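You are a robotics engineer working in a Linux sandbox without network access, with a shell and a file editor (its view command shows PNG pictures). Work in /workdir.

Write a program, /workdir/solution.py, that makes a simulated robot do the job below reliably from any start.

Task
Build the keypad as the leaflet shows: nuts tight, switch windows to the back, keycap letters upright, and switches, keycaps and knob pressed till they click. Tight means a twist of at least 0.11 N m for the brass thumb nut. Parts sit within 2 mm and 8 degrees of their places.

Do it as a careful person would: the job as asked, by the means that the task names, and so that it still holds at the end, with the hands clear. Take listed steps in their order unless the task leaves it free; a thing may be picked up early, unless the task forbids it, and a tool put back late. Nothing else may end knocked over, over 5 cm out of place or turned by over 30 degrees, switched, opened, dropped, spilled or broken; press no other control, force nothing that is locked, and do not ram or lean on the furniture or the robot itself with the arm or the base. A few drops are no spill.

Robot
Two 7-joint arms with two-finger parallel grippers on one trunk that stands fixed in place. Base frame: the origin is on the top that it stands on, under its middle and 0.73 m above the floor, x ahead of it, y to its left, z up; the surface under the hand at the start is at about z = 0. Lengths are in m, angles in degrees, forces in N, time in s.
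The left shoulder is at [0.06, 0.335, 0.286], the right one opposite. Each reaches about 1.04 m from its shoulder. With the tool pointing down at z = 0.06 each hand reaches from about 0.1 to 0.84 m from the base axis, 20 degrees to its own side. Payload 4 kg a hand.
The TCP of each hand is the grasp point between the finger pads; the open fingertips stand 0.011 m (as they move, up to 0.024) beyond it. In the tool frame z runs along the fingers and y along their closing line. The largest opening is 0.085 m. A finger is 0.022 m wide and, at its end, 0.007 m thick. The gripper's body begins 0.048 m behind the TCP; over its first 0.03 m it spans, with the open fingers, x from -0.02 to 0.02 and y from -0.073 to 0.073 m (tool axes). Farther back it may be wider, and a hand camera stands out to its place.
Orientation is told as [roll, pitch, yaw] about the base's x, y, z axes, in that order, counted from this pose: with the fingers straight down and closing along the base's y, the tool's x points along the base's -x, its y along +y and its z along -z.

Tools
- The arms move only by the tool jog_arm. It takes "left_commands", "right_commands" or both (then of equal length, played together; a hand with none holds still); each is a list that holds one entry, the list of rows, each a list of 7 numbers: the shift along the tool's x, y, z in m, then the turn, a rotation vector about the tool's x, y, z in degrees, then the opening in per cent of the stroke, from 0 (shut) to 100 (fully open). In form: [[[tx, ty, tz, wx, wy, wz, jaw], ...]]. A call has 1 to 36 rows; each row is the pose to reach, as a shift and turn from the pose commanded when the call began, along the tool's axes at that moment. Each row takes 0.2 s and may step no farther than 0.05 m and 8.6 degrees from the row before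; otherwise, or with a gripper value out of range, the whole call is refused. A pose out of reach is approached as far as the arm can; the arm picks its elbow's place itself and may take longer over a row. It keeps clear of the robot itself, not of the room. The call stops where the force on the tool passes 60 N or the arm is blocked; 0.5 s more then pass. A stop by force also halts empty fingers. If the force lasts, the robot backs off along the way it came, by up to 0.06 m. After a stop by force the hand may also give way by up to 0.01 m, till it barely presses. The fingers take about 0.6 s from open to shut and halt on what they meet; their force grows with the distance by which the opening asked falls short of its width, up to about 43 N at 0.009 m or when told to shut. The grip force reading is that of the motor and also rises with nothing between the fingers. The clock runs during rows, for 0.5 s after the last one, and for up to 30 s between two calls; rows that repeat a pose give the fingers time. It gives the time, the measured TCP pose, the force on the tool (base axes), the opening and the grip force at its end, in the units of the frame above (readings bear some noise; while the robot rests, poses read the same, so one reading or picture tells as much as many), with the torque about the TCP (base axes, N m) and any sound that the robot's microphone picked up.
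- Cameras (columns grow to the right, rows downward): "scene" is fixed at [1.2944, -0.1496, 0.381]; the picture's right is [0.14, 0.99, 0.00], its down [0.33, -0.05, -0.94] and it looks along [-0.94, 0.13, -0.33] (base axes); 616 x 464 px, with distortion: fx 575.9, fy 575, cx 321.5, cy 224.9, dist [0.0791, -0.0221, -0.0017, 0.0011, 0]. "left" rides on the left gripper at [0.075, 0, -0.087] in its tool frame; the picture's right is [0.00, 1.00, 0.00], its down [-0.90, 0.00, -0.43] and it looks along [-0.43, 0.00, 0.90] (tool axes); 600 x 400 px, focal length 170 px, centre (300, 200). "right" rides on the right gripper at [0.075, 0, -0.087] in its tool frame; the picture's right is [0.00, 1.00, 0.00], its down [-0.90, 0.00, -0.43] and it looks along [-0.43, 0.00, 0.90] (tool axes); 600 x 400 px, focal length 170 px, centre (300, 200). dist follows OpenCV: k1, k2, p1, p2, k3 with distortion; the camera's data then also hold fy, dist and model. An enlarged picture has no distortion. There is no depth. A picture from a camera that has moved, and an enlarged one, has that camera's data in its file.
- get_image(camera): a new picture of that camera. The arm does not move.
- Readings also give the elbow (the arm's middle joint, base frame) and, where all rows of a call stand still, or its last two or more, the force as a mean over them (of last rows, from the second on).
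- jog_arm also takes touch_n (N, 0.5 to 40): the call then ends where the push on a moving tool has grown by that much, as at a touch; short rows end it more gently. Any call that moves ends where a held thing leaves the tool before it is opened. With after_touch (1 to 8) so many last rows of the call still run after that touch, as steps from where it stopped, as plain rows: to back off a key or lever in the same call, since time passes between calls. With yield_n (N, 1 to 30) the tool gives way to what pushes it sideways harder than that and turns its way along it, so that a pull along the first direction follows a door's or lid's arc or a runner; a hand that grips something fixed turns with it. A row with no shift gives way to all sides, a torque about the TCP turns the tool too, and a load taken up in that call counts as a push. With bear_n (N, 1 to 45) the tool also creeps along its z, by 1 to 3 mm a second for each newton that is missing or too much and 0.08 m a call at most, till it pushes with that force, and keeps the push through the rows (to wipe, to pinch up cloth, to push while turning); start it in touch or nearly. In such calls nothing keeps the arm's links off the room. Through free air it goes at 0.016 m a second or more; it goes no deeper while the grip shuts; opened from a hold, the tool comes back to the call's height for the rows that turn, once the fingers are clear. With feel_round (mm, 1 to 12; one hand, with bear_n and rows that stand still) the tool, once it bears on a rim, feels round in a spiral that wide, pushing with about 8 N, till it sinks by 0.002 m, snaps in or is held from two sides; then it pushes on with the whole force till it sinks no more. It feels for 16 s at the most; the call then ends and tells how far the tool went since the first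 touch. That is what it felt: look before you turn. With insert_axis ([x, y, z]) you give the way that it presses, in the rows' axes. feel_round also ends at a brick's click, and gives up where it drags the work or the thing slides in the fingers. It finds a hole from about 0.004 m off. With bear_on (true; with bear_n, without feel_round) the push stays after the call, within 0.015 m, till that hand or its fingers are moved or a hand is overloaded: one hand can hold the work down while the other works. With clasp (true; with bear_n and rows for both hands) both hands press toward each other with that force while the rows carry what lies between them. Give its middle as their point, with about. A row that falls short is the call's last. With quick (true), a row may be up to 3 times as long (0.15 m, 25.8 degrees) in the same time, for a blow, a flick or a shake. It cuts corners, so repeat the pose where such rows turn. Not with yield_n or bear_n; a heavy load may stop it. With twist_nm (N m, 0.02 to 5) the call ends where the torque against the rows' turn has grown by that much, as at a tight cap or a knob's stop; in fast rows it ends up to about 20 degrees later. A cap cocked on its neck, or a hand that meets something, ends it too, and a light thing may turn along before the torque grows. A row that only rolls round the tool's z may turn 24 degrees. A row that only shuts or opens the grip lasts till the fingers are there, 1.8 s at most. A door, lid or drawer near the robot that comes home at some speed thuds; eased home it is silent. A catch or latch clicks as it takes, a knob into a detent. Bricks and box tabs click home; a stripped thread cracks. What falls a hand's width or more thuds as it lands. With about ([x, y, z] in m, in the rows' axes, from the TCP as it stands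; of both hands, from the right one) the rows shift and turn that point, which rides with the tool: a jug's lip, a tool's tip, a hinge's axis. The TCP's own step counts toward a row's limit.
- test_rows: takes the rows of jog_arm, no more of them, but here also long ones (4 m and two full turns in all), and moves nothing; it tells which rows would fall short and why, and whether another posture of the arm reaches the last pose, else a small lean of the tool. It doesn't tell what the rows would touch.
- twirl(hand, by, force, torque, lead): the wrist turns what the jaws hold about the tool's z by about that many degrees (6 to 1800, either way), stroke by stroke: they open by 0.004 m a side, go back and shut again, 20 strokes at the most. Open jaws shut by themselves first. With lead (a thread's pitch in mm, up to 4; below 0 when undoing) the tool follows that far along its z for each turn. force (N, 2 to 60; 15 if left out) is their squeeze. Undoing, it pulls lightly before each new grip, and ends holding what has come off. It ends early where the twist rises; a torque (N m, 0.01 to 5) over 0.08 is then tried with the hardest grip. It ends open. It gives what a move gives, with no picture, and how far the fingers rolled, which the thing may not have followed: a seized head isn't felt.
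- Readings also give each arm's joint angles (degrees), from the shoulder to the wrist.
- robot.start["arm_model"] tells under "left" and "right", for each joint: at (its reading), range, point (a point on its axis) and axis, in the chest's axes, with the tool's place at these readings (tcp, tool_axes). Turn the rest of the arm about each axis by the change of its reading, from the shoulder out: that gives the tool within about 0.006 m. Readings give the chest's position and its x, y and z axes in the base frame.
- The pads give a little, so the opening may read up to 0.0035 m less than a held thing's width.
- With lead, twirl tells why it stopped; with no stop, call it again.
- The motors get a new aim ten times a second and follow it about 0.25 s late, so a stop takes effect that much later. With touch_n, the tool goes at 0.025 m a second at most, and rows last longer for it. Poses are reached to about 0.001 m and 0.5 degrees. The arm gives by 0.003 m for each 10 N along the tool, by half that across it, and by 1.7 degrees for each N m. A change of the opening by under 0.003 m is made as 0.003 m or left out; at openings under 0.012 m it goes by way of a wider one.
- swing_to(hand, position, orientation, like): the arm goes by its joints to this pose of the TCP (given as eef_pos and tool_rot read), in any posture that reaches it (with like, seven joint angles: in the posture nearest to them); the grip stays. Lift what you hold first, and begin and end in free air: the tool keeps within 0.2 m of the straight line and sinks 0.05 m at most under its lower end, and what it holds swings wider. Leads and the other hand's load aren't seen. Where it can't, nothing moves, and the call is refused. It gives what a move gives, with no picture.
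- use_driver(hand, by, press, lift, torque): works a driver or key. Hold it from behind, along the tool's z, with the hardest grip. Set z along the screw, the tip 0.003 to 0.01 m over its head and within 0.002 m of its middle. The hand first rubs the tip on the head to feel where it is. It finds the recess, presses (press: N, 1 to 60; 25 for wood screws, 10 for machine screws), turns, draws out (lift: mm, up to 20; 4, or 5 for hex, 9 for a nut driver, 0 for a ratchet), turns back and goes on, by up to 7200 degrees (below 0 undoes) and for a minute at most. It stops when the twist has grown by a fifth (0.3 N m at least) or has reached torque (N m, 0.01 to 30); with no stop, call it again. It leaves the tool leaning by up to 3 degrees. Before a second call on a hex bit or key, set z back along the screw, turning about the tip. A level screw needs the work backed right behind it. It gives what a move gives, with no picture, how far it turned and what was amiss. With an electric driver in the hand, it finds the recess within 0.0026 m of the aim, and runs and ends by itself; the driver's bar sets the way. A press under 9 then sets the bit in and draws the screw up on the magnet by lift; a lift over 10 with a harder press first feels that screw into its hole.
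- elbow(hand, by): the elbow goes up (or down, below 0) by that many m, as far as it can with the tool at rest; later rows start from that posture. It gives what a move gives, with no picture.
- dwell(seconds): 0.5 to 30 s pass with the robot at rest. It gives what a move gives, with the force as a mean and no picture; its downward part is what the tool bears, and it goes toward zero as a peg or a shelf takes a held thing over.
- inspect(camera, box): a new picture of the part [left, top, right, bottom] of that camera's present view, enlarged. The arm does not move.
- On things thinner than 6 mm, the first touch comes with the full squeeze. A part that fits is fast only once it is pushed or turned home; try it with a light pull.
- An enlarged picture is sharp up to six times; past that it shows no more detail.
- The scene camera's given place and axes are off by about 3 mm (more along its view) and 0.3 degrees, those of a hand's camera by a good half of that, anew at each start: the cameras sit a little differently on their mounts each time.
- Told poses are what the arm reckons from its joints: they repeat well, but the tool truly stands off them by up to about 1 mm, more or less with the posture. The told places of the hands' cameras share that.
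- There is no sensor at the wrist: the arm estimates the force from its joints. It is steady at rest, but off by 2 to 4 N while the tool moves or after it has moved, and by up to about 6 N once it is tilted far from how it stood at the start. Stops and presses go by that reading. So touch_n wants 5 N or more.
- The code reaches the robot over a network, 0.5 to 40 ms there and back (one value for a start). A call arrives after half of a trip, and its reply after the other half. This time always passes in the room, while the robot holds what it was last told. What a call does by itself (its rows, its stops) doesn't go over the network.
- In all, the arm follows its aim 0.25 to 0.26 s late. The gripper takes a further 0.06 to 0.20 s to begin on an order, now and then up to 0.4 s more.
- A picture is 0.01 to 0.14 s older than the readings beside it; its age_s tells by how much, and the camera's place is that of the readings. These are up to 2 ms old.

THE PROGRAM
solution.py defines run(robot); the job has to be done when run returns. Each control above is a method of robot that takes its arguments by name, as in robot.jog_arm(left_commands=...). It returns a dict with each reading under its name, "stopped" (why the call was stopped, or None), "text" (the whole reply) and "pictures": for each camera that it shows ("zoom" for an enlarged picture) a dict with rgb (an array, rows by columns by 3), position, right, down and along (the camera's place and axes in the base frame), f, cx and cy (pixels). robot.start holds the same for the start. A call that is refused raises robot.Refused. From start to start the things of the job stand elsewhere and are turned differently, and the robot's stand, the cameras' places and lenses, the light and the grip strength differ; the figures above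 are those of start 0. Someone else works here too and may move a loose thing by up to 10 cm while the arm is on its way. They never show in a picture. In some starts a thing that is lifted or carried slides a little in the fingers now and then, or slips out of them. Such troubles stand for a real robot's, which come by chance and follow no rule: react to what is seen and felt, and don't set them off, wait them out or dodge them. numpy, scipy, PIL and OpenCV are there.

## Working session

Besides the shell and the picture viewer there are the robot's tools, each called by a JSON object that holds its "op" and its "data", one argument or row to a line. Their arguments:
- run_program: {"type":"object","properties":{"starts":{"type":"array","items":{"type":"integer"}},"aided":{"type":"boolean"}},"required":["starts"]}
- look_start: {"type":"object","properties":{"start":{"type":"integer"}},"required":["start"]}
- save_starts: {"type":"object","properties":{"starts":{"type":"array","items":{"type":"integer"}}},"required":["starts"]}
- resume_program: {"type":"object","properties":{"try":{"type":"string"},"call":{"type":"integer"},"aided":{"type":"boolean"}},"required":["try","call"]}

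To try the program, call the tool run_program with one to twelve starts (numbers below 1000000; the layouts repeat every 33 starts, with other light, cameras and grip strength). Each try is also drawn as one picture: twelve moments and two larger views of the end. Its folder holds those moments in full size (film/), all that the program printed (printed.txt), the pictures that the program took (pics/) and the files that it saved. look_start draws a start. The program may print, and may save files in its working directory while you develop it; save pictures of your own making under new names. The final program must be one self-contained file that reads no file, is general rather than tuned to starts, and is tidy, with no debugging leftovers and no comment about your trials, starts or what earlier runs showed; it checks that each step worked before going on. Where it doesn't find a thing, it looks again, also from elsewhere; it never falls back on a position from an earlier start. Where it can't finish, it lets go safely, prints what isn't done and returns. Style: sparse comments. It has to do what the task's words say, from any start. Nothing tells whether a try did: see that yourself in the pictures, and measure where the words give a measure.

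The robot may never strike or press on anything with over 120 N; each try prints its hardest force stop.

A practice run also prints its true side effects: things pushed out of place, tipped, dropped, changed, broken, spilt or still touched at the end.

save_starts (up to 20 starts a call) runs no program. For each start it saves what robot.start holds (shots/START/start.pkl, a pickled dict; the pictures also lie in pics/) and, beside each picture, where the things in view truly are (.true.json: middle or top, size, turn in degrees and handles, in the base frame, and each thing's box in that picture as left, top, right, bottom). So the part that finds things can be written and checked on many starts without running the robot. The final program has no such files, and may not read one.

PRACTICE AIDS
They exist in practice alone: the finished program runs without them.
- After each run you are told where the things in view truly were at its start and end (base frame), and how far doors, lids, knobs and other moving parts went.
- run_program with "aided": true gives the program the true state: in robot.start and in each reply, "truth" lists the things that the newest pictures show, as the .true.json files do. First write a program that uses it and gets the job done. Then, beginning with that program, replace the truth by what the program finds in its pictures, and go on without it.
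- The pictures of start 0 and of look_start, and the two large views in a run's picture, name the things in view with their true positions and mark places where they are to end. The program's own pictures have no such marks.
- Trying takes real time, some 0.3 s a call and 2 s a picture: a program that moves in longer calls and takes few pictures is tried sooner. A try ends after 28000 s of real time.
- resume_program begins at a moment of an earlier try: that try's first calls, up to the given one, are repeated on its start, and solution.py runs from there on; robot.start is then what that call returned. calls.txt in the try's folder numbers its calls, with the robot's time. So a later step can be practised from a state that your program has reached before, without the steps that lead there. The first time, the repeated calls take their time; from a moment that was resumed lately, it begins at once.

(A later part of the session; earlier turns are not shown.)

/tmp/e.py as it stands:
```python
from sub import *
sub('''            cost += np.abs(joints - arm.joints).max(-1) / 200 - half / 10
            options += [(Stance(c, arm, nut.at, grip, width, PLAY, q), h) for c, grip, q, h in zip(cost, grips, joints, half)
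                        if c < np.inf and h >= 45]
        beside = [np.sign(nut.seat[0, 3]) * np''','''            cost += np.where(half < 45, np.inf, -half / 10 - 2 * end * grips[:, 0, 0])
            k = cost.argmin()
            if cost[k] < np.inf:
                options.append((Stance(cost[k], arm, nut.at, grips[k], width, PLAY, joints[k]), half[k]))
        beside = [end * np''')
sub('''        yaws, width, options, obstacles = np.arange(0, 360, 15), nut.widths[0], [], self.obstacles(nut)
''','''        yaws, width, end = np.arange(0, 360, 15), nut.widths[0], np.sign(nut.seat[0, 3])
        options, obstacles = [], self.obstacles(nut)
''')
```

```bash
cd /workdir/dev; cat src/60_build.py; echo ------; cat rec.py dbg.py e.py; cat lg.sh sub.py; cat st.py
```

```text
# ---------------------------------------------------------------- the assembly

SEATED = 2.3 * MM


def clicked(reply):
    return any("snap" in line or "click" in line for line in reply["text"].splitlines() if line.startswith("heard"))


class Builder(Handler):
    def sight_keypad(self, arm, views, without=None):
        """Measures anew where the keypad stands, as this arm reckons it; gives its shape."""
        shape, screens = Shape(0), []
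        for part in self.parts:
            if part.done and part is not without:
                shape.join(part.detail, part.seat[:3, 3])
                if part.kind == "plate":
                    shape.above(BASE_TOP + 3)
            elif part.mounted:
                screens += [(part.shape, shift(z=z) @ part.at) for z in (0, part.proud)]
        shape.done()
        for view in views if arm.load else ():
            for box in placed(view.tool @ arm.hold, arm.load.bulk, MM):
                view.cover(hull(box))
        best = 0, None
        for x, y in ((0, 0), (0, 2), (0, -2), (2, 0), (-2, 0), (4, 4), (4, -4), (-4, 4), (-4, -4)):
            if best[0] < (0.85 if abs(x) < 4 else 0.7):
                best = max(best, fit(shape, self.base.at, views, (3, 3, 0.5, 0.1, 0.1, 2), 2 * MM, screens=screens,
                                     start=self.base.at @ shift(x * MM, y * MM))[::-1], key=first)
        self.base.known = best[0] > 0.5
        if not self.base.known:
            raise Trouble("the keypad is not where it was")
        self.set_keypad(best[1])
        return shape

    def set_keypad(self, T):
        for part in self.parts:
            if part.mounted:
                part.at = None if T is None else T @ part.seat

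    def find_keypad(self):
        top, T = [part for part in self.parts[:3] if part.mounted][-1], self.base.at
        self.set_keypad(None)
        top.at, top.known = T @ top.seat, False
        try:
            self.find(top)
            T, self.base.known = flat(*top.at[:2, 3], 0, heading(top.at)), True
        finally:
            self.set_keypad(T)

    def seat_views(self, arm, part):
        return [arm.look(apply(self.base.at, point), zoom) for point, zoom in ((part.seat[:3, 3], 5), (0.02 * Z, 3))]

    def height(self, arm, part):
        """How far a mounted part is seen to stand over its seat."""
        views = self.seat_views(arm, part)
        screens = [(self.sight_keypad(arm, views, part), self.base.at)]
        fits = [fit(part.detail, shift(z=z) @ part.at, views, (0.2, 1, 2, 0.5, 0.5, 2), 1.5 * MM, arm.tool[:3, :3], screens)
                for z in np.linspace(0, part.proud, 3)]
        T, agreement = max(fits, key=itemgetter(1))
        if agreement < 0.4:
            raise part.missing(part.at)
        return (T - part.at)[2, 3]

    def line_up(self, arm, seat):
        """The tool pose that puts the held part on a seat, from fresh pictures of both."""
        over = UP @ self.base.at @ seat @ inv(arm.hold)
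        if arm.load.small:
            views = self.seat_views(arm, arm.load)
        else:
            views = []
            for side in (0.055, -0.045):
                arm.move(pose(side * self.base.at[:3, 1]) @ over)
                views += [arm.look(apply(self.base.at, np.array([*stud, 20]) * MM), 4) for stud in STUDS]
        self.sight_keypad(arm, views)
        arm.move(shift(z=0.025) @ self.base.at @ seat @ inv(arm.hold))
        self.check_hold(arm)
        return self.base.at @ seat @ inv(arm.hold)

    def lower(self, arm, goal):
        """Lets the held part down, rubbing it round if it rides on a rim. Gives the last reply, or None if it stays up."""
        part, top, rubbing = arm.load, 0.023, []
        for radius in (MM, 1.6 * MM, 0):
            reply = arm.jog(rubbing + [shift(z=z) @ goal for z in np.linspace(top, part.proud - 2.5 * MM, 12)], touch_n=15)
            height = (arm.tool - goal)[2, 3]
            if height < part.proud + MM:
                return reply
            above, top = (height - MM, height - 2 * MM) if part.small else (0.018, 0.011)
            rubbing = [shift(r * np.cos(6 * a), r * np.sin(6 * a), z) @ goal @ turn(Z, 500 * r * np.sin(4 * a))
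                       for a, z in np.linspace((0, above), (np.pi, top), 24) for r in [radius * np.sin(a)]]
            arm.move(rubbing[0], 0.008)
        return None

    def mount(self, arm, stance):
        part, seat = arm.load, inv(self.base.at) @ stance.at
        self.approach(arm, UP @ stance.at @ stance.grip, stance.joints)
        for _ in range(3):
            goal = self.line_up(arm, seat)
            reply = self.lower(arm, goal)
            if reply:
                break
            arm.move(UP @ goal, 0.008)
        else:
            raise Trouble(f"the {part.name} does not go in")
        done = not part.proud or part.kind != "nut" and (clicked(reply) or self.press(arm))
        arm.move(shift(z=(arm.tool - goal)[2, 3]) @ goal, 0.003)
        self.let_go(arm, self.base.at @ part.seat, MM if part.small else PLAY)
        part.mounted = True
        part.done = self.height(arm, part) < SEATED and done

    def press(self, arm):
        """Pushes down ever harder; tells whether something clicked."""
        for _ in range(8):
            if clicked(arm.move(shift(z=-3.5 * MM) @ arm.aim, 0.002)):
                return True
            if arm.read("contact_force")[2] > 46:
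                break
        return False

    def poking(self, part, arms, points, leans):
        """How shut fingers can stand on a part at one of some points, or None."""
        tools = np.array([turn(Z, bearing) @ turn(Y, lean) @ turn(Z, yaw) @ DOWN @ shift(z=-fingertip(0))
                          for lean in leans for bearing in range(0, 360 if lean else 1, 45) for yaw in SQUARE])
        tools[:, 2, 3] += 0.6 * MM - lowest(placed(tools, hand_bulk(2 * MM)))
        grips = np.concatenate([pose(point) @ tools for point in points])
        return self.cheapest(part, arms, part.at[None], grips, np.zeros(len(grips)), 10 * (1 + grips[:, 2, 2]), MM)

    def poke(self, stance):
        stance.arm.grip(0)
        self.approach(stance.arm, UP @ stance.at @ stance.grip, stance.joints)
        stance.arm.move(shift(z=4 * MM) @ stance.at @ stance.grip, 0.005, touch_n=15)
        return shift(z=-0.6 * MM) @ stance.at @ stance.grip

    def push_home(self, part):
        stance = self.poking(part, self.arms, [2 * part.shape.half[2] * Z], [0])
        if not stance:
            raise Trouble(f"no hand can press the {part.name}")
        goal = self.poke(stance)
        heard = self.press(stance.arm)
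        stance.arm.move(UP @ goal, 0.008)
        part.done = self.height(stance.arm, part) < (SEATED if heard else part.proud / 2)

    def turning(self, nut):
        """A stance to turn the nut in, half a stroke, and a stance in which the other hand bars the keypad's way."""
        yaws, width, end = np.arange(0, 360, 15), nut.widths[0], np.sign(nut.seat[0, 3])
        options, obstacles = [], self.obstacles(nut)
        grips = np.array([shift(z=0.006 + fingertip(width)) @ turn(Z, yaw) @ DOWN for yaw in yaws])
        tools, hand = np.array([nut.at @ grips, UP @ nut.at @ grips]), hand_bulk(width + 2 * PLAY, width)
        free = [clearance(placed(T, hand), obstacles) > 2 * MM for T in tools.swapaxes(0, 1)]
        room = np.min(np.where(free, 90, np.minimum(np.abs(wrap(yaws[:, None] - yaws)), 90)), 1) - 15
        for arm, most in itertools.product(self.arms, (75, 45)):
            cost, joints = arm.reach(*tools)
            half = np.minimum(np.minimum(room, most), arm.leeway(joints)[:, 6] - 25)
            cost += np.where(half < 45, np.inf, -half / 10 - 2 * end * grips[:, 0, 0])
            k = cost.argmin()
            if cost[k] < np.inf:
                options.append((Stance(cost[k], arm, nut.at, grips[k], width, PLAY, joints[k]), half[k]))
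        beside = [end * np.array([-x, y, 0]) * MM + 4 * MM * Z for x in (72, 40) for y in (41, 47)]
        for stance, half in sorted(options, key=lambda option: option[0].cost):
            swept = stance.arm.bulk(stance.joints + np.outer(np.linspace(-half, half, 7), np.eye(7)[6]), hand)
            self.fixtures["hand"] = joined(placed(np.array([np.eye(4), UP]), swept, 0.02))
            barring = self.poking(self.base, [self.other(stance.arm)], beside, (15, 30, 45))
            del self.fixtures["hand"]
            if barring:
                return stance, half, barring
        return None

    def screw(self, nut):
        plan = self.turning(nut)
        if not plan:
            raise Trouble(f"no hand can turn the {nut.name}")
        (_, arm, _, grip, width, play, joints), half, barring = plan
        self.poke(barring)
        barring.arm.busy = True
        arm.grip(width + 2 * play)
        self.approach(arm, UP @ nut.at @ grip, joints)
        to_go = 360 * (min(self.height(arm, nut), nut.proud) / PITCH + 0.5)
        arm.roll(-half)
        arm.move(nut.at @ grip @ turn(Z, -half), 0.005, touch_n=15)
        tight = False
        while not tight and to_go > -1080:
            if to_go > 0:
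                arm.spin(2 * half, width - 5 * MM)
            else:
                tight = arm.tighten(2 * half)
            to_go -= half * (4 if to_go > 0 else 2)
            self.sight_keypad(arm, self.seat_views(arm, nut))
            arm.move(nut.at @ grip @ turn(Z, -half))
        arm.move(UP @ arm.aim)
        nut.done = self.height(arm, nut) < SEATED and tight

    def workable(self, T):
        """Whether the hands could do every step with the base at this pose."""
        kept = [part.at for part in self.parts], self.fixtures
        self.fixtures = {name: placed(np.eye(4), boxes, 5 * MM * (name not in ("block", "rest")))
                         for name, boxes in self.fixtures.items()}
        self.base.at, fine = T, True
        for part in self.parts[1:]:
            fine = fine and any(self.seating(arm, part, part.grips[k], part.widths[k])
                                for k in np.flatnonzero(part.straight & (part.costs < 2.5)) for arm in self.arms)
            part.at = T @ part.seat
            fine = fine and (part.kind != "nut" or self.turning(part))
        for part, at in zip(self.parts, kept[0]):
            part.at = at
        self.fixtures = kept[1]
        return bool(fine)

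    def advance(self, part):
        """Takes the next step with a part."""
        if self.base.mounted and not self.base.known:
            self.find_keypad()
        if part.mounted:
            return self.screw(part) if part.kind == "nut" else self.push_home(part)
        self.find(part)
        if part is self.base:
            part.mounted = part.done = self.workable(part.at)
            return None if part.done else self.put_aside(self.pick(part), self.workable)
        arm = self.pick(part)
        stance = self.seating(arm, part, inv(arm.hold), arm.width)
        return self.mount(arm, stance) if stance else self.put_aside(arm)

    def free_hands(self):
        """Draws the hands back from the work and from each other, and lays down what they hold."""
        for arm in sorted(self.arms, key=lambda arm: arm.busy):
            if arm.busy or clearance(arm.bulk(arm.joints), self.obstacles()) < 0.008:
                if not arm.load and arm.opening > arm.asked + 2 * MM:
                    arm.grip(arm.opening + PLAY)
                arm.move(UP @ arm.aim if arm.load or arm.busy else arm.aim @ BACK, 0.008)
            arm.busy, other = False, self.other(arm)
            if other.busy:
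                self.park(arm, placed(UP @ UP, other.bulk(other.joints)))
        for arm in self.arms:
            if arm.load:
                self.put_aside(arm)

    def build(self):
        self.survey()
        for part in self.parts:
            self.tried = []
            for _ in range(12):
                try:
                    self.free_hands()
                    self.advance(part)
                except (Trouble, self.robot.Refused) as trouble:
                    print(f"{part.name}: {trouble}")
                if part.done:
                    break
            else:
                return
------
import pickle,time,traceback
np.set_printoptions(precision=2,suppress=True,linewidth=200)
T0=time.time();LIMIT=2700
class TimeUp(BaseException): pass
class Rec:
    def __init__(s,r):
        s.prefix=None
        if r.start['clock']>0:
            import sys;sys.path.insert(0,'/workdir/dev');from rp import Replay
            a,n=open('/workdir/dev/resume.txt').read().split();s.prefix=(a,int(n));r=Hybrid(Replay(a),int(n),r)
        s.r=r;s.start=r.start;s.Refused=r.Refused;s.log=[];s.n=0
    def __getattr__(s,n):
        f=getattr(s.r,n)
        def g(**k):
            s.n+=1
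            if time.time()-T0>LIMIT: raise TimeUp()
            try: r=f(**k)
            except s.Refused as e: s.log.append((n,k,str(e)));raise
            s.log.append((n,k,{**r,'pictures':{c:{a:b for a,b in p.items() if a!='rgb'} for c,p in r.get('pictures',{}).items()}}));s.last=r
            return r
        return g
    def save(s): pickle.dump((s.start,s.log,s.prefix),open('rec.pkl','wb'))
def show(a,tag=''):
    r=a.readings
    extra=[l for l in r['text'].split('\n') if not l.startswith(('left_','right_','chest','clock','left joints allow','right joints allow'))]
    print(tag,'#%d'%a.robot.n,'t',r['clock'],a.tool[:3,3]/MM,'F',a.read('contact_force'),'w %.1f'%(a.opening/MM),a.read('grasp_force'),[e[:200].split(": the force on the tool ch")[0] for e in extra])
def truth(B,*names):
    T={}
    for c in ('scene','left','right'):
        for t in B.robot.get_image(camera=c)['truth']: T[t['name'],tuple(t['centre'])]=t
    for t in T.values():
        if any(n in t['name'] for n in names): print('   truth',t['name'],t['centre'],t['yaw'],t['tilt'],t['foot_top_z'])
    return list(T.values())
NAMES={'base':'keypad base','board':'keypad circuit board','plate':'switch plate','nut':'brass thumb nut','knob':'volume knob'}
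def tname(p): return NAMES.get(p.kind) or p.name.replace('switch','key switch')
class Hybrid:
    def __init__(s,old,n,new): s.old,s.N,s.new,s.start=old,n,new,old.start;s.Refused=old.Refused=new.Refused
    def __getattr__(s,name): return getattr(s.old if s.old.n<s.N else s.new,name)
import builtins,os
LOG=None if os.getcwd().endswith('dev') else open('log.txt','w',buffering=1)
def print(*a,**k): builtins.print(*a,file=LOG,**k)
OUT=''
_fit=fit
LAST={}
def fit(shape,guess,views,*a,**k):
    r=_fit(shape,guess,views,*a,**k)
    if not(LAST and LAST['views'] is views and LAST['shape'] is shape and LAST['ag']>r[1]): LAST.update(shape=shape,guess=guess,views=views,T=r[0],ag=r[1],screens=k.get('screens',()))
    return r
def hook(cls,name,after):
    f=getattr(cls,name)
    def g(s,*a,**k):
        t0=time.process_time();r=None
        try: r=f(s,*a,**k);return r
        except Trouble as e: r=e;raise
        finally:
            try: msg=after(s,r,*a)
            except Exception as e: msg='?'+repr(e)
            if name in('locate','identify','review','check_hold','sight_keypad','height') and LAST: overlay(OUT+'o%d%s'%(s.robot.n,'h'*(name=='height')))
            if msg is not None: print('#%d t%.0f/%.0f'%(s.robot.n,s.arms[0].readings['clock'],time.time()-T0),name,msg,'!! %s'%r if isinstance(r,Trouble) else '','cpu%.0f'%(time.process_time()-t0) if time.process_time()-t0>4 else '')
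    setattr(cls,name,g)
def fitmsg(R=np.eye(3)):
    L=LAST;m=L['shape'].middle
    return 'ag%.2f d%s r%s'%(L['ag'],np.round(R.T@(apply(L['T'],m)-apply(L['guess'],m))/MM,1),np.round(np.degrees(R.T@rotvec(L['T']@inv(L['guess']))),1))
def pz(T): return '%s y%.0f t%.0f'%(np.round(T[:3,3]/MM,1),heading(T),angle(T[:3,2],Z)) if T is not None else 'None'
def st(r): return '%s c%.1f lean%.0f pitch%.0f tip%s'%(r.arm.name[0],r.cost,angle((r.at@r.grip)[:3,2],-Z),angle(r.grip[:3,2],-Z),np.round(apply(r.grip,fingertip(r.width)*Z)/MM,1)) if isinstance(r,Stance) else ''
hook(Finder,'survey',lambda s,r:'%d spots'%len(s.spots))
hook(Finder,'locate',lambda s,r,p,v:p.name+' '+pz(r))
hook(Finder,'identify',lambda s,r,c,pt,v:r[0].name+' '+pz(r[1]) if r else 'nothing %s %s'%(c[0].paint,pt))
hook(Finder,'review',lambda s,r,a,p:p.name+' '+pz(p.at)+' ag%.2f'%LAST['ag'])
hook(Handler,'plan',lambda s,r,p:p.name+' '+st(r))
_ch=Handler.check_hold
def ch(s,a,*x):
    g=a.tool@a.hold;_ch(s,a,*x);T=a.tool@a.hold;LAST.update(shape=a.load.detail,guess=g,T=T,ag=_fit(a.load.detail,T,LAST['views'],[.01]*6)[1])
Handler.check_hold=ch
hook(Handler,'check_hold',lambda s,r,a,*_:'w%.1f '%(a.opening/MM)+fitmsg(a.tool[:3,:3]))
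hook(Builder,'height',lambda s,r,a,p:p.name+' %.2f '%(r/MM)+fitmsg())
hook(Builder,'turning',lambda s,r,n:'%s half%.0f / %s'%(st(r[0]),r[1],st(r[2])) if r and n.mounted else None)
_ti=Arm.tighten
def ti(s,d):
    r=_ti(s,d);print('#%d'%s.robot.n,'  twirl',[l[:70] for l in s.robot.log[-2][2]['text'].split('\n') if not l.startswith(('left','right','chest','clock'))]);return r
Arm.tighten=ti
hook(Builder,'workable',lambda s,r,T:'%s %s'%(r,pz(T)))
hook(Handler,'put_aside',lambda s,r,a,*_:'')
hook(Builder,'sight_keypad',lambda s,r,a,*_:pz(s.base.at)+' '+fitmsg())
hook(Builder,'press',lambda s,r,a:'%s F%s'%(r,a.read('contact_force')))
_jog=Arm.jog
def jog(s,poses,*x,**o):
    r=_jog(s,poses,*x,**o)
    if o.get('touch_n')==15 and s.load or r['stopped'] or 'heard' in r['text'] and 'snap' not in r['text']: print('#%d'%s.robot.n,'  jog err',np.round((inv(poses[-1])@s.tool)[:3,3]/MM,1),'F',s.read('contact_force')@s.tool[:3,:3],str(r['stopped'])[:40],[l for l in r['text'].split('\n') if 'heard' in l])
    return r
Arm.jog=jog
def overlay(name,size=520):
    L=LAST;ims=[]
    for v in L['views'][:4]:
        sh,T=L['shape'],L['T'];m=match_edges(sh,T,v,3,L['screens']);ok=(np.abs(edge_terms(sh,T,v,m)[0])<1.5)&(m[3]>.2)
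        px=v.project(apply(T,sh.at[m[0]]));c=np.clip(v.project(apply(T,sh.corners)),0,v.size);lo,hi=c.min(0)-25,c.max(0)+25;s=size/(hi-lo).max()
        im=cv2.warpAffine(v.rgb*(.75+.25*v.free[...,None]),np.array([[s,0,-lo[0]*s],[0,s,-lo[1]*s]]),tuple(np.int32((hi-lo)*s)))
        im=np.uint8(np.clip((im/200)**.75*255,0,255))[...,::-1].copy()
        for p,o in zip((px-lo)*s,ok): cv2.circle(im,tuple(np.int32(p*16)),20,(255,255,0) if o else (255,0,255),-1,cv2.LINE_AA,4)
        ims.append(np.pad(im,((0,size+1-im.shape[0]),(0,0),(0,0))))
    cv2.imwrite(name+'.jpg',np.hstack(ims))
_call=Arm.call
def call(s,*a,**k):
    try: return _call(s,*a,**k)
    except Trouble: print('#%d'%s.robot.n,'LOST in',a[0],'w%.1f'%(s.opening/MM),'z%.0f'%(s.tool[2,3]/MM),'left the tool' in s.readings['text']);raise
Arm.call=call
def run(robot):
    B=Builder(Rec(robot))
    if os.getcwd().split('start')[-1] in ('0','1','13','28'):
        adv=B.advance
        def advance(p):
            if p.kind=='nut': p.done=True;p.detail=Shape(0)
            else: adv(p)
        B.advance=advance
    try: B.build()
    except (Exception,TimeUp): traceback.print_exc(limit=-3,file=LOG)
    finally:
        print('NOT DONE',[p.name for p in B.parts if not p.done][:2]);B.robot.save()
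#!/bin/bash
# lg.sh 28_0 [from] [to]: compact log
d=$(printf "/workdir/runs/%03d_start%s" ${1%_*} ${1#*_})
awk -v a=${2:-0} -v b=${3:-9999} '/^#/{n=substr($1,2)+0} n>=a&&n<=b' $d/log.txt | sed -E 's/  +/ /g;s/\[ /[/g;s/ \]/]/g;s/sight_keypad/sight/;s/ None \[\]//;s/check_hold/hold/;s/-0\. /0 /g;s/\. / /g;s/\.\]/]/g' | cut -c1-${W:-150}
import glob
def sub(old,new,count=1):
    hits=[f for f in glob.glob('/workdir/dev/src/*.py') if old in open(f).read()]
    assert len(hits)==1,(hits,old)
    s=open(hits[0]).read();assert count==0 or s.count(old)==count,(s.count(old),old)
    open(hits[0],'w').write(s.replace(old,new))
def cut(a,b,new):
    hits=[f for f in glob.glob('/workdir/dev/src/*.py') if a in open(f).read()]
    assert len(hits)==1,(hits,a)
    s=open(hits[0]).read();assert s.count(a)==1,a;i=s.index(a);j=s.index(b,i+1) if b else len(s)
    open(hits[0],'w').write(s[:i]+new+s[j:])
"""st.py 28_1 [call] ...: replays runs/NNN's own code (snap/NNN.py) and stores the state; load() rebuilds it with lib"""
from rp import *
def dump(n,stop=None):
    g={};exec(compile(open('/workdir/dev/snap/%s.py'%n.split('_')[0]).read(),'snap','exec'),g);g['overlay']=lambda *a:0;g['print']=lambda *a,**k:0;g['LIMIT']=1e9
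    R=Replay(n);R.log=R.log[:stop];B=g['Builder'](g['Rec'](R));g['Builder']=lambda r:B;g['Rec'].save=lambda s:0;cwd=os.getcwd;os.getcwd=lambda:folder(n)
    try: g['run'](R)
    except End as e: print(n,'END',e)
    os.getcwd=cwd
    S=dict(start=R.start,readings={k:v for k,v in B.arms[0].readings.items() if k!='pictures'},fixtures=B.fixtures,area=B.area,tried=B.tried,spots=[vars(s) for s in B.spots],
      parts=[{k:getattr(p,k) for k in('at','missed_at','known','mounted','done')} for p in B.parts],
      arms=[{**{k:getattr(a,k) for k in('mount','white','aim','asked','busy','hold','width')},'load':a.load and B.parts.index(a.load)} for a in B.arms])
    pickle.dump(S,open('/tmp/st_%s.pkl'%n,'wb'))
def load(n):
    import lib
    S=pickle.load(open('/tmp/st_%s.pkl'%n,'rb'));B=lib.Builder(Replay(n));B.arms[0].readings.update(S['readings']);B.fixtures,B.area,B.tried=S['fixtures'],S['area'],S['tried'];B.spots=[lib.Spot(**s) for s in S['spots']]
    for p,d in zip(B.parts,S['parts']): vars(p).update(d)
    for a,d in zip(B.arms,S['arms']): vars(a).update(d);a.load=None if d['load'] is None else B.parts[d['load']]
    B.P={p.name:p for p in B.parts};return B
if __name__=='__main__':
    from multiprocessing import Pool
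    Pool(2).starmap(dump,[(a.split(':')[0],int(a.split(':')[1]) if ':' in a else None) for a in sys.argv[1:]])
```

```bash
cd /workdir/dev; bash lg.sh 29_0 385 470; echo; bash lg.sh 29_28 330 2000 | head -80; ls ../runs/029_start28 | head -5; ls ../runs/029_start28/pics | head -3
```

```text
#385 t518/1040 hold w17.7 ag0.78 d[0.1 0 -0] r[0 0.9 0] 
#388 t525/1050 put_aside 
#390 t526/1052 identify yellow keycap [394.9 90.1 0] y-120 t0 
#390 t526/1052 plan yellow keycap l c3.3 lean0 pitch0 tip[0 0 1] 
#393 t532/1059 review yellow keycap [395.2 90.3 0] y-120 t0 ag1.00 
#397 t538/1069 hold w17.7 ag0.83 d[-0.3 -0.4 0.7] r[-0.1 3.6 -0] 
#398 LOST in swing_to w0.0 z93 True
yellow keycap: the yellow keycap is not where it should be
#402 t548/1087 identify yellow keycap [488 137.2 -0] y117 t0 
#402 t548/1088 plan yellow keycap r c3.5 lean0 pitch0 tip[0 0 1] 
#406 t559/1102 review yellow keycap [488 136.3 0] y117 t0 ag0.99 
#410 t565/1112 hold w17.7 ag0.83 d[-0.8 0 0.5] r[0 -1 0.1] 
#413 t572/1129 sight [444.1 -14.8 0.1] y-15 t0 ag0.90 d[0.2 0.1 -0] r[0 0 -0] 
#415 t573/1133 hold w17.7 ag0.81 d[0.3 0.2 -0] r[0 5.5 0] 
#416 jog err [-0.7 -0.1 -2.3] F [-3.73 -0.01 -3.82]
#421 t581/1210 press True F[-11 -6.4 35.3] 
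#422 jog err [-0.5 -0.2 -0.5] F [-2.98 -0.37 -1.08] None ['heard: pop']
#426 t586/1254 sight [444.1 -14.1 0.3] y-15 t0 ag0.84 d[0.1 0.7 0.1] r[0 0 0.1] 
#426 t586/1255 height yellow keycap 1.88 ag0.90 d[0 -0.2 0] r[0.1 0 0.2] 
#428 t591/1261 identify blue keycap [595.3 -188 0] y-89 t0 
#428 t591/1261 plan blue keycap r c1.7 lean0 pitch0 tip[0 0 1] 
#431 t596/1268 review blue keycap [594.8 -188.2 -0] y-89 t0 ag1.00 
#435 t602/1279 hold w17.7 ag0.76 d[-0.4 0 0.7] r[0 4.1 0] 
#438 t606/1289 sight [444.2 -14.4 0.2] y-15 t0 ag0.86 d[0.1 -0.3 -0] r[0 0 -0.1] 
#440 t607/1292 hold w17.7 ag0.78 d[0.1 -0.3 -0.1] r[-0.1 -1.2 -0] 
#441 jog err [0.1 -0.9 -1.9] F [-2.94 2.05 -5.15]
#444 t613/1343 press True F[-7.4 -2.6 22.3] 
#449 t617/1373 sight [444.3 -14.6 0.4] y-15 t0 ag0.79 d[0.1 -0.2 0.2] r[0 0 0.1] 
#449 t617/1373 height blue keycap 0.60 ag0.90 d[0 0 -1.1] r[-0.1 0 -0.2] 
#449 t617/1373 plan red keycap r c2.4 lean10 pitch10 tip[0 0.1 2.1] 
#452 t625/1383 review red keycap [780.5 -133.2 0] y-103 t0 ag0.96 
#456 t630/1393 hold w17.7 ag0.71 d[-0.2 -0.3 0.1] r[0 3.4 -0.1] 
#458 t634/1402 hold w17.7 ag0.78 d[-0.3 0.1 0.2] r[0.1 -0.2 -0.1] 
#461 t640/1412 put_aside 
#463 t641/1415 identify red keycap [395.2 89.1 -0] y-100 t0 
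#463 t641/1415 plan red keycap l c2.3 lean0 pitch0 tip[0 2.5 1] 
#467 t648/1424 review red keycap [395.3 90.6 0] y-100 t0 ag0.96 

#330 jog err [-0.9 0.1 -4.1] F [-4.75 0.05 -7.89]
#334 t471/1288 sight [375.4 135.7 0.2] y-108 t0 ag0.18 d[-5.3 -2.7 0] r[0 0 -0.7] !! the keypad is not where it was 
yellow keycap: the keypad is not where it was
#336 t476/1302 hold w17.6 ag0.81 d[0.3 0.1 0.1] r[0 -0.2 -0] 
#337 jog err [-4 -0.9 -17.3] F [-2.48 -1.23 -2.27] stopped in row 10 (right hand): the forc []
#339 t482/1314 put_aside 
#343 t484/1318 locate plate None 
#380 t521/1370 survey 6 spots 
#385 t531/1384 locate plate [434.1 -2.6 2.9] y-116 t1 
#388 t537/1391 identify yellow keycap [426.9 -2.1 21.2] y-118 t8 
#394 t550/1408 identify nothing blue [0.42 -0.02 0.01] 
#397 t557/1417 identify nothing red [0.44 -0.01 0.01] 
#397 t557/1420 plan yellow keycap 
yellow keycap: no hand can take the yellow keycap
#399 t565/1429 identify yellow keycap [424.7 -0.3 15.6] y-117 t0 
#399 t565/1432 plan yellow keycap 
yellow keycap: no hand can take the yellow keycap
#402 t573/1441 identify yellow keycap [424.3 0.8 15.6] y-117 t0 
#402 t573/1445 plan yellow keycap 
yellow keycap: no hand can take the yellow keycap
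#405 t581/1454 identify yellow keycap [422.7 3.4 21.8] y-118 t9 
#405 t581/1458 plan yellow keycap 
yellow keycap: no hand can take the yellow keycap
#408 t591/1469 identify yellow keycap [424.5 1.3 14] y-117 t0 
#408 t591/1472 plan yellow keycap 
yellow keycap: no hand can take the yellow keycap
#410 t598/1480 identify yellow keycap [424.5 1 15.6] y-118 t0 
#410 t598/1484 plan yellow keycap 
yellow keycap: no hand can take the yellow keycap
#413 t609/1496 identify yellow keycap [424.8 -0.4 15.6] y-118 t0 
#413 t609/1499 plan yellow keycap 
yellow keycap: no hand can take the yellow keycap
#415 t614/1505 identify yellow keycap [425.8 1.1 20.6] y-118 t0 
#415 t614/1508 plan yellow keycap 
yellow keycap: no hand can take the yellow keycap
#418 t621/1517 identify yellow keycap [425.5 -0.8 20.6] y-117 t0 
#418 t621/1520 plan yellow keycap 
yellow keycap: no hand can take the yellow keycap
#420 t628/1528 identify yellow keycap [424.3 0.6 15.6] y-117 t0 
#420 t628/1532 plan yellow keycap 
yellow keycap: no hand can take the yellow keycap
#422 t635/1539 identify yellow keycap [424.2 1 15.6] y-118 t0 
#422 t635/1542 plan yellow keycap 
yellow keycap: no hand can take the yellow keycap
NOT DONE ['yellow keycap', 'blue keycap']
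calls.txt
film.png
log.txt
o102.jpg
o109.jpgls: cannot access '../runs/029_start28/pics': No such file or directory
```

```bash
cd /workdir/dev; bash lg.sh 29_12 100 400 | head -120; cat rp.py fake.py wk.py
```

```text
#102 t106/166 hold w52.1 ag0.96 d[-0.3 0.2 0.6] r[0.1 0.1 -0.2] 
#110 t121/194 sight [343 78.8 -0.6] y9 t0 ag0.92 d[0.3 0 -0.4] r[0 0 0.3] 
#114 t122/198 hold w52.1 ag1.00 d[0 0.2 0.2] r[0 -0.1 0.1] 
#115 jog err [-0.3 0.1 -2.1] F [-2.15 0.18 -3.4]
#120 t129/215 sight [343 79 -0.5] y9 t0 ag1.00 d[-0.1 0.3 0.1] r[0 0 0] 
#120 t129/215 height plate 0.06 ag1.00 d[0.1 -0.4 0.1] r[0 -0.1 -0.1] 
#123 t136/224 identify yellow keycap [322.1 -271.8 14] y-110 t0 
#127 t146/236 identify left nut [204.6 220.3 0] y-3 t0 
#127 t146/236 plan left nut r c0.6 lean0 pitch0 tip[0 0 1.5] 
#130 t149/239 review left nut [204.7 219.8 0] y-6 t0 ag0.85 
#134 t155/249 hold w15.5 ag0.79 d[-1 -0.2 -0.2] r[0 -1 0] 
#137 t157/255 sight [343.2 79 0] y9 t0 ag0.98 d[0.2 -0.1 0.5] r[0 0 -0] 
#139 t158/257 hold w15.5 ag0.77 d[0.4 0 0.1] r[0 -0.1 0] 
#140 jog err [0.2 0.1 -2.8] F [0.59 0.88 -7.99]
#145 t165/286 sight [343.4 78.8 0.1] y9 t0 ag0.84 d[0.2 -0.2 0] r[0 0 0] 
#145 t165/286 height left nut 5.21 ag0.96 d[-0.1 -0.1 0.8] r[0.1 0.1 -0.2] 
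#145 t165/286 turning l c-8.7 lean0 pitch0 tip[0 0 6] half75 / r c0.6 lean15 pitch15 tip[72 -47 6.9] 
#152 t179/306 sight [343 77.9 -0.3] y9 t0 ag0.96 d[-0.4 -0.9 -0.3] r[0 0 -0.1] 
#152 t179/306 height left nut 4.69 ag0.90 d[-0.2 0.1 0.4] r[0.1 -0.1 0.2] 
#157 t193/369 sight [343 78.4 -0.4] y9 t0 ag0.99 d[0 0.5 -0.1] r[0 0 0.2] 
#161 t204/427 sight [343.3 78.4 -0.4] y9 t0 ag0.97 d[0.2 0 -0] r[0 0 0.1] 
#165 t214/482 sight [343 78.8 -0.4] y9 t0 ag0.99 d[-0.2 0.4 -0] r[0 0 -0.1] 
#169 t225/537 sight [343.6 78.7 -0.5] y9 t0 ag0.98 d[0.6 -0.2 -0.1] r[0 0 -0.2] 
#173 t236/593 sight [343.8 78.7 -0.3] y9 t0 ag0.96 d[0.2 0 0.2] r[0 0 0.1] 
#177 t247/651 sight [344 78.5 -0.4] y9 t0 ag0.98 d[0.2 -0.3 -0.1] r[0 0 0.2] 
#181 t258/709 sight [344.2 78.5 -0.4] y9 t0 ag0.99 d[0.2 0 -0] r[0 0 0.2] 
#185 t269/775 sight [344.2 78.5 -0.4] y9 t0 ag0.45 d[1.7 -4 -0.1] r[0 0 -2] !! the keypad is not where it was 
left nut: the keypad is not where it was
#194 t281/861 locate plate [345.9 73.3 15.7] y5 t0 
#194 t281/861 turning r c-8.6 lean0 pitch0 tip[0 0 6] half72 / l c0.7 lean15 pitch15 tip[72 -47 6.8] 
#203 t299/887 sight [345.5 73 -0] y6 t0 ag0.96 d[-0.4 -0.3 -0] r[0 0 0.1] 
#203 t299/887 height left nut -0.35 ag0.90 d[-0.1 0.1 -2.4] r[-0.1 -0.1 0] 
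#208 t314/993 sight [343.4 69.6 0.1] y3 t0 ag1.00 d[-2.1 -3.3 0.1] r[0 0 -2.1] 
#211 twirl ['fingers rolled: 2.0', 'strokes: 2', 'stopped: the twist at the wrist rose to the torque asked for']
#213 t327/1058 sight [343.4 70.4 0] y4 t0 ag0.99 d[0 0.7 -0] r[0 0 0.3] 
#217 t329/1061 sight [344.2 70.3 0] y4 t0 ag0.96 d[0.9 0 -0] r[0 0 -0] 
#217 t329/1061 height left nut 2.69 ag0.91 d[0.3 -0.5 0.5] r[0 0 0.3] 
#220 t335/1069 turning r c-8.8 lean0 pitch0 tip[0 0 6] half74 / l c0.5 lean15 pitch15 tip[72 -47 6.8] 
#228 t344/1082 sight [344.2 70.9 0.1] y4 t0 ag0.94 d[-0.1 0.6 0.1] r[0 0 -0] 
#228 t344/1082 height left nut 1.47 ag0.89 d[0.6 0.7 1.5] r[0 0 0.3] 
#233 t359/1189 sight [341.4 69 0.5] y1 t0 ag0.93 d[-2.8 -1.9 0.4] r[0 0 -3] 
#237 t370/1307 sight [342.2 70.4 0.7] y-0 t0 ag0.80 d[0.7 1.4 0.2] r[0 0 -1.1] 
#241 t382/1437 sight [339.6 71.7 0.5] y-1 t0 ag0.97 d[-2.6 1.3 -0.1] r[0 0 -0.9] 
#244 twirl ['fingers rolled: 2.0', 'strokes: 2', 'stopped: the twist at the wrist rose to the torque asked for']
#246 t396/1534 sight [339.8 71.8 0.4] y-1 t0 ag1.00 d[0.2 0.1 -0.1] r[0 0 -0.1] 
#250 t398/1557 sight [340.8 72 0.5] y-1 t0 ag0.96 d[0.9 0.1 0.1] r[0 0 -0] 
#250 t398/1557 height left nut 2.48 ag0.91 d[0.4 -0.5 0.3] r[0 0.2 -0.1] 
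#253 t404/1610 turning r c-8.9 lean0 pitch0 tip[0 0 6] half75 / l c0.5 lean15 pitch15 tip[72 -47 6.8] 
#261 t413/1624 sight [340.9 72.6 0.4] y-1 t0 ag0.93 d[0.1 0.6 -0.1] r[0 0 -0] 
#261 t413/1624 height left nut 1.29 ag0.86 d[0.7 0.7 -3] r[-0.1 0 -0.2] 
#266 t429/1738 sight [340.6 69.7 0.6] y-4 t0 ag0.85 d[-0.2 -2.9 0.2] r[0 0 -2.3] 
#270 t441/1875 sight [337.9 69.9 0.6] y-4 t0 ag0.91 d[-2.8 0.2 0] r[0 0 -0.3] 
#274 t453/1981 sight [338.1 71.5 0.7] y-5 t0 ag0.85 d[0.2 1.5 0.1] r[0 0 -1.1] 
#277 twirl ['fingers rolled: 8.0', 'strokes: 2', 'stopped: the twist at the wrist rose to the torque asked for']
#279 t466/2051 sight [338.4 71.2 0.4] y-5 t0 ag0.86 d[0.3 -0.2 -0.4] r[0 0 -0] 
#283 t469/2075 sight [338.3 71.3 0.4] y-5 t0 ag1.00 d[0 0 0] r[0 0 0.1] 
#283 t469/2075 height left nut -0.16 ag0.93 d[-0.1 0.2 -2.2] r[0 -0.1 -0.3] 
#290 t484/2153 identify right nut [240.7 173.1 0] y-4 t0 
#290 t484/2153 plan right nut r c0.6 lean0 pitch0 tip[0 0 1.5] 
#293 t487/2156 review right nut [240.9 172.9 0] y-4 t0 ag0.96 
#297 t493/2167 hold w16.1 ag0.78 d[0.4 -0.1 0.1] r[0 -1.2 -0] 
#300 t494/2172 sight [338.5 71.8 0.4] y-5 t0 ag0.98 d[0.2 0.5 -0] r[0 0 0] 
#302 t496/2174 hold w15.5 ag0.94 d[-0.4 0 -0.2] r[0 -0.4 0] 
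#303 jog err [-0.1 0.1 -2.4] F [0.97 0.54 -6.08]
#308 t502/2192 sight [338.6 72 0.3] y-5 t0 ag0.99 d[0.1 0.3 -0.1] r[0 0 -0] 
#308 t502/2192 height right nut 3.85 ag0.95 d[0 0 -0.3] r[0 -0.1 0.3] 
#308 t502/2192 turning r c-9.5 lean0 pitch0 tip[0 0 6] half75 / l c2.2 lean15 pitch15 tip[-72 47 6.8] 
#316 t524/2222 sight [339.2 71.9 0.3] y-5 t0 ag0.98 d[0.6 -0.2 -0] r[0 0 -0] 
#316 t524/2222 height right nut 5.04 ag0.90 d[0 0 0.7] r[0 0.1 -0.2] 
#321 t539/2260 sight [339.8 72 0.2] y-5 t0 ag0.92 d[0.6 0.1 -0.1] r[0 0 -0.4] 
#325 t551/2297 sight [340 72.2 0.4] y-5 t0 ag0.92 d[0.1 0.2 0.2] r[0 0 -0] 
#329 t563/2341 sight [340.3 72.6 0.6] y-5 t0 ag0.91 d[0.3 0.4 0.2] r[0 0 0.2] 
#333 t575/2379 sight [341 73.2 0.5] y-5 t0 ag0.92 d[0.7 0.6 -0.1] r[0 0 0.2] 
#337 t587/2422 sight [341.2 73.2 0.3] y-6 t0 ag0.92 d[0.2 0 -0.2] r[0 0 -0.4] 
#341 t599/2468 sight [342 73.3 0.5] y-6 t0 ag0.94 d[0.8 0.2 0.3] r[0 0 -0.1] 
#345 t612/2510 sight [342.8 73.2 0.4] y-6 t0 ag0.94 d[0.8 -0.2 -0.1] r[0 0 -0.2] 
#349 t623/2551 sight [343.1 73.5 0.5] y-6 t0 ag0.91 d[0.3 0.3 0.1] r[0 0 -0.5] 
#352 twirl ['fingers rolled: 2.0', 'strokes: 2', 'stopped: the twist at the wrist rose to the torque asked for']
#354 t636/2590 sight [342.8 73 0.4] y-6 t0 ag0.92 d[-0.2 -0.4 -0.2] r[0 0 0.1] 
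#358 t638/2594 sight [342.6 73 0.3] y-6 t0 ag0.97 d[-0.3 0 -0] r[0 0 -0] 
#358 t638/2594 height right nut 0.02 ag0.94 d[-0.4 0.2 -2.2] r[-0.2 0.1 -0.1] 
#363 t650/2611 identify green switch [173.8 -224.1 -0] y159 t0 
#363 t650/2611 plan green switch l c1.3 lean0 pitch0 tip[0 0 8.8] 
#366 t654/2615 review green switch [173.7 -223.9 -0] y159 t0 ag0.85 
#370 t660/2624 hold w13.6 ag0.96 d[-0.2 0.2 0.5] r[0 -0.5 0] 
#373 t668/2639 sight [342.6 71.9 -0.4] y-6 t0 ag1.00 d[0 -1.1 -0.7] r[0 0 0.1] 
#375 t670/2641 hold w13.6 ag0.94 d[0.1 -0.1 0.3] r[-0.1 -1.1 0.1] 
#376 jog err [0.6 -0.2 -2.4] F [-0.95 -0.99 -5.73]
#379 t676/2661 press True F[-4.4 5.8 29.2] 
#384 t680/2672 sight [342.7 71.8 -0.4] y-6 t0 ag0.99 d[0.1 -0.1 -0.1] r[0 0 0] 
#384 t680/2672 height green switch 0.15 ag0.92 d[0 0 -0.4] r[-0.1 0.1 0.1] 
#386 t682/2676 identify yellow switch [455.9 -26.8 -0] y84 t0 
#386 t682/2677 plan yellow switch l c1.4 lean0 pitch0 tip[0 0 8.8] 
#389 t691/2685 review yellow switch [455.7 -26 -0] y84 t0 ag0.75 
#393 t697/2694 hold w13.3 ag0.91 d[0 0 0.4] r[0 -0.9 0] 
Traceback (most recent call last):
 File "solution.py", line 1035, in look
 return self.picture(zoom, (300, 200) + 170 * seen[:2] / max(seen[2], MM))
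 ~~~~~~~~~~~~^^^^^^^^^^^^^^^^^^^^^^^^^^^^^^^^^^^^^^^^^^^^^^^^^^^^^^
 File "solution.py", line 1030, in picture
 reply = self.robot.inspect(camera=self.name, box=np.r_[centre - half, centre + half].tolist())
 File "solution.py", line 1820, in g
 if time.time()-T0>LIMIT: raise TimeUp()
 ^^^^^^^^^^^^^^
<run_path>.TimeUp
NOT DONE ['yellow switch', 'blue switch']
import pickle,glob,cv2,numpy as np,os,sys
np.set_printoptions(precision=2,suppress=True,linewidth=200)
def folder(n):
    n=str(n)
    if '_' in n: a,b=n.split('_');return '/workdir/runs/%03d_start%s'%(int(a),b)
    return glob.glob('/workdir/runs/%03d_*'%int(n))[0]
class End(BaseException): pass
class Replay:
    class Refused(Exception): pass
    def __init__(s,n,strict=True):
        s.d=folder(n);s.start,s.log,*pre=pickle.load(open(s.d+'/rec.pkl','rb'));s.n=0;s.strict=strict
        files=sorted((f for f in glob.glob(s.d+'/pics/*.png') if not os.path.basename(f).startswith('000_')),key=lambda f:int(os.path.basename(f).split('_')[0]))
        if pre and pre[0]: files=[f for i,f in Replay(pre[0][0]).files.items() if i<pre[0][1]]+files
        idx=[i for i,(n,k,r) in enumerate(s.log) if not isinstance(r,str) and r['pictures']]
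        s.files=dict(zip(idx,files))
        if len(idx)!=len(files): print('pictures',len(idx),'files',len(files))
    def reply(s,i):
        r=s.log[i][2]
        return {**r,'pictures':{c:{**p,'rgb':cv2.imread(s.files[i])[...,::-1].copy()} for c,p in r['pictures'].items()}}
    def __getattr__(s,name):
        def g(**k):
            if s.n>=len(s.log): raise End('end of log')
            n,k0,r=s.log[s.n]
            if n!=name: raise End(f'diverged at {s.n+1}: {name} vs {n}')
            s.n+=1
            if isinstance(r,str): raise s.Refused(r)
            return s.reply(s.n-1)
        return g
def calls(n,a=1,b=9999):
    R=Replay(n)
    for i,(name,k,r) in enumerate(R.log,1):
        if not a<=i<=b: continue
        if i-1 in R.files: print(i,os.path.basename(R.files[i-1]),k['camera'][0],end=' | ');continue
        h=k.get('hand') or ('left' if 'left_commands' in k else 'right')
        if isinstance(r,str): print('\n',i,name,'REFUSED',r,{a:np.round(b,3) if a!='hand' else b for a,b in k.items()});continue
        extra=[l[:200] for l in r['text'].split('\n') if not l.startswith(('left_','right_','chest','clock','left joints allow','right joints allow'))]
        arg=np.round(r[h+'_joint angles']) if name=='swing_to' else np.round(np.array(k[h+'_commands'][0][-1])*[1e3,1e3,1e3,1,1,1,.85],1)[[0,1,2,5,6]].tolist() if name=='jog_arm' else ''
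        print(i,name[:5],h[0],r['clock'],arg,*[f'{a}={b}' for a,b in k.items() if np.ndim(b)==0 and a!='hand'],'->',np.array(r[h+'_eef_pos'])*1e3,'F',r[h+'_contact_force'],'T',r[h+'_ft_torque'][2],'w%.1f'%(r[h+'_gripper_width']*1e3),*[e[:90] for e in extra])
if __name__=='__main__': calls(sys.argv[1],*map(int,sys.argv[2:]))
"""kinematic fake: planner test on all layouts"""
from rp import *
import lib
from lib import *
from lay import things
from cu import tname
import time
class Fake:
    class Refused(Exception): pass
    def __init__(s,k): s.start=pickle.load(open(f'/workdir/shots/{k}/start.pkl','rb'))
def setq(a,q):
    assert np.isfinite(q).all() and a.leeway(q).min()>0,('unreachable',a.name,q)
    T=a.frames(q)[7];r=a.readings;r[a.name+'_joint angles']=q;r[a.name+'_eef_pos']=T[:3,3];r[a.name+'_tool_rot']=Rotation.from_matrix((T@DOWN)[:3,:3]).as_euler('xyz',degrees=True);a.aim=T
def jog(a,poses,op=None,**o):
    for T in poses: setq(a,a.follow(a.joints,T))
    a.readings[a.name+'_gripper_width']=a.width if a.load else a.asked;return dict(stopped=None,text='heard: snap')
def sw(a,q,T=None): a.readings['clock']+=np.abs(q-a.joints).max()/18+1;setq(a,q)
Arm.jog=jog;Arm.swing=sw;Arm.look=lambda *a:None;Arm.tighten=lambda *a:True
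class FB(Builder):
    def survey(s):
        for a in s.arms: setq(a,np.array([22.5,18,0,75,0,87,-22.]))
    def find(s,p):
        if p.at is None: p.at=s.last;s.spots=[]
        s.vantage(p.middle,.19 if p.small else .24);p.known=True
    def let_go(s,a,T,pl): s.last=T;Builder.let_go(s,a,T,pl)
    def forget(s,p): p.known=False
    def study(s,sp): s.spots.remove(sp)
    def review(s,*a): pass
    def check_hold(s,a,*x): a.readings[a.name+'_gripper_width']=a.width
    def sight_keypad(s,*a): pass
    def height(s,*a): return 0
    def put_aside(s,a,*x):
        p=a.load;g=inv(a.hold);Builder.put_aside(s,a,*x);t=angle(s.last[:3,2],Z);s.msg.append('%s p%.0f>t%.0f'%(p.name[:9],angle(g[:3,2],-Z),t))
        if t<35: p.at=flat(*s.last[:2,3],0,heading(s.last))
def make(k):
    B=FB(Fake(k));B.msg=[];T=things(k);B.arms[0].readings['clock']=0
    for t in T:
        P=flat(*t['centre'][:2],0,t['yaw'])
        if t['name']=='keypad leaflet':
            wall=turn(Z,90*round(t['yaw']/90));wall=wall@shift(y=max(wall[:3,1]@P[:3,3]+WALL,B.arms[0].shoulder[1]+.09))
            B.fixtures.update(leaflet=placed(P,LEAFLET,3*MM),wall=placed(wall,bulk(3000,(0,500),(0,2000))))
        if t['name']=='black parts block': B.fixtures['block']=placed(P,BLOCK)
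        if t['name']=='board rest': B.fixtures['rest']=placed(P,REST)
    rng=np.random.default_rng(k)
    for p in B.parts:
        t=[t for t in T if t['name']==tname(p)]
        if t:
            t=t[0];T.remove(t);tilt=t['tilt']*p.small
            p.at=flat(*t['centre'][:2],max(t['foot_top_z'][0],0)+.016*(t['tilt']>1 and not p.small),t['yaw'])@p.lying(tilt,0)
    for p in B.parts:
        if p.at is None: p.at=flat(*list(B.sites(p))[2],rng.uniform(0,360))
    return B
def one(k):
    B=make(k);lib.print=lambda m:B.msg.append(m);t0=time.time()
    try: B.build()
    except AssertionError as e:
        import traceback;B.msg.append(str(e)+str([f.name for f in traceback.extract_tb(e.__traceback__)][2:-2]))
    return '%d cpu%.0f sw%.0f %s %s'%(k,time.time()-t0,B.arms[0].readings['clock'],[p.name for p in B.parts if not p.done][:1],list(dict.fromkeys(B.msg)))
if __name__=='__main__':
    from multiprocessing import Pool
    for r in Pool(2).imap(one,[int(a) for a in sys.argv[1:]] or range(33)): print(r,flush=True)
from fake import *
def why(k):
    B=make(k);B.survey();t0=time.time();T=B.base.at;out=[]
    fx=B.fixtures
    B.fixtures={n:placed(np.eye(4),b,5*MM*(n not in('block','rest'))) for n,b in fx.items()}
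    for part in B.parts[1:]:
        ok=[a.name[0] for a in B.arms if any(B.seating(a,part,part.grips[k],part.widths[k]) for k in np.flatnonzero(part.straight&(part.costs<2.5)))]
        part.at=T@part.seat
        s=''.join(ok) or '--'
        if part.kind=='nut':
            r=B.turning(part);s+='(%s)'%('%s%.0f l%.0f'%(r[0].arm.name[0],r[1],angle((r[2].at@r[2].grip)[:3,2],-Z)) if r else 'NONE')
        out.append(s)
    return '%d base %s y%.0f %s cpu%.0f'%(k,np.round(T[:2,3],2),heading(T),' '.join(out),time.time()-t0)
if __name__=='__main__':
    from multiprocessing import Pool
    for r in Pool(2).imap(why,[int(a) for a in sys.argv[1:]] or range(33)): print(r,flush=True)
```

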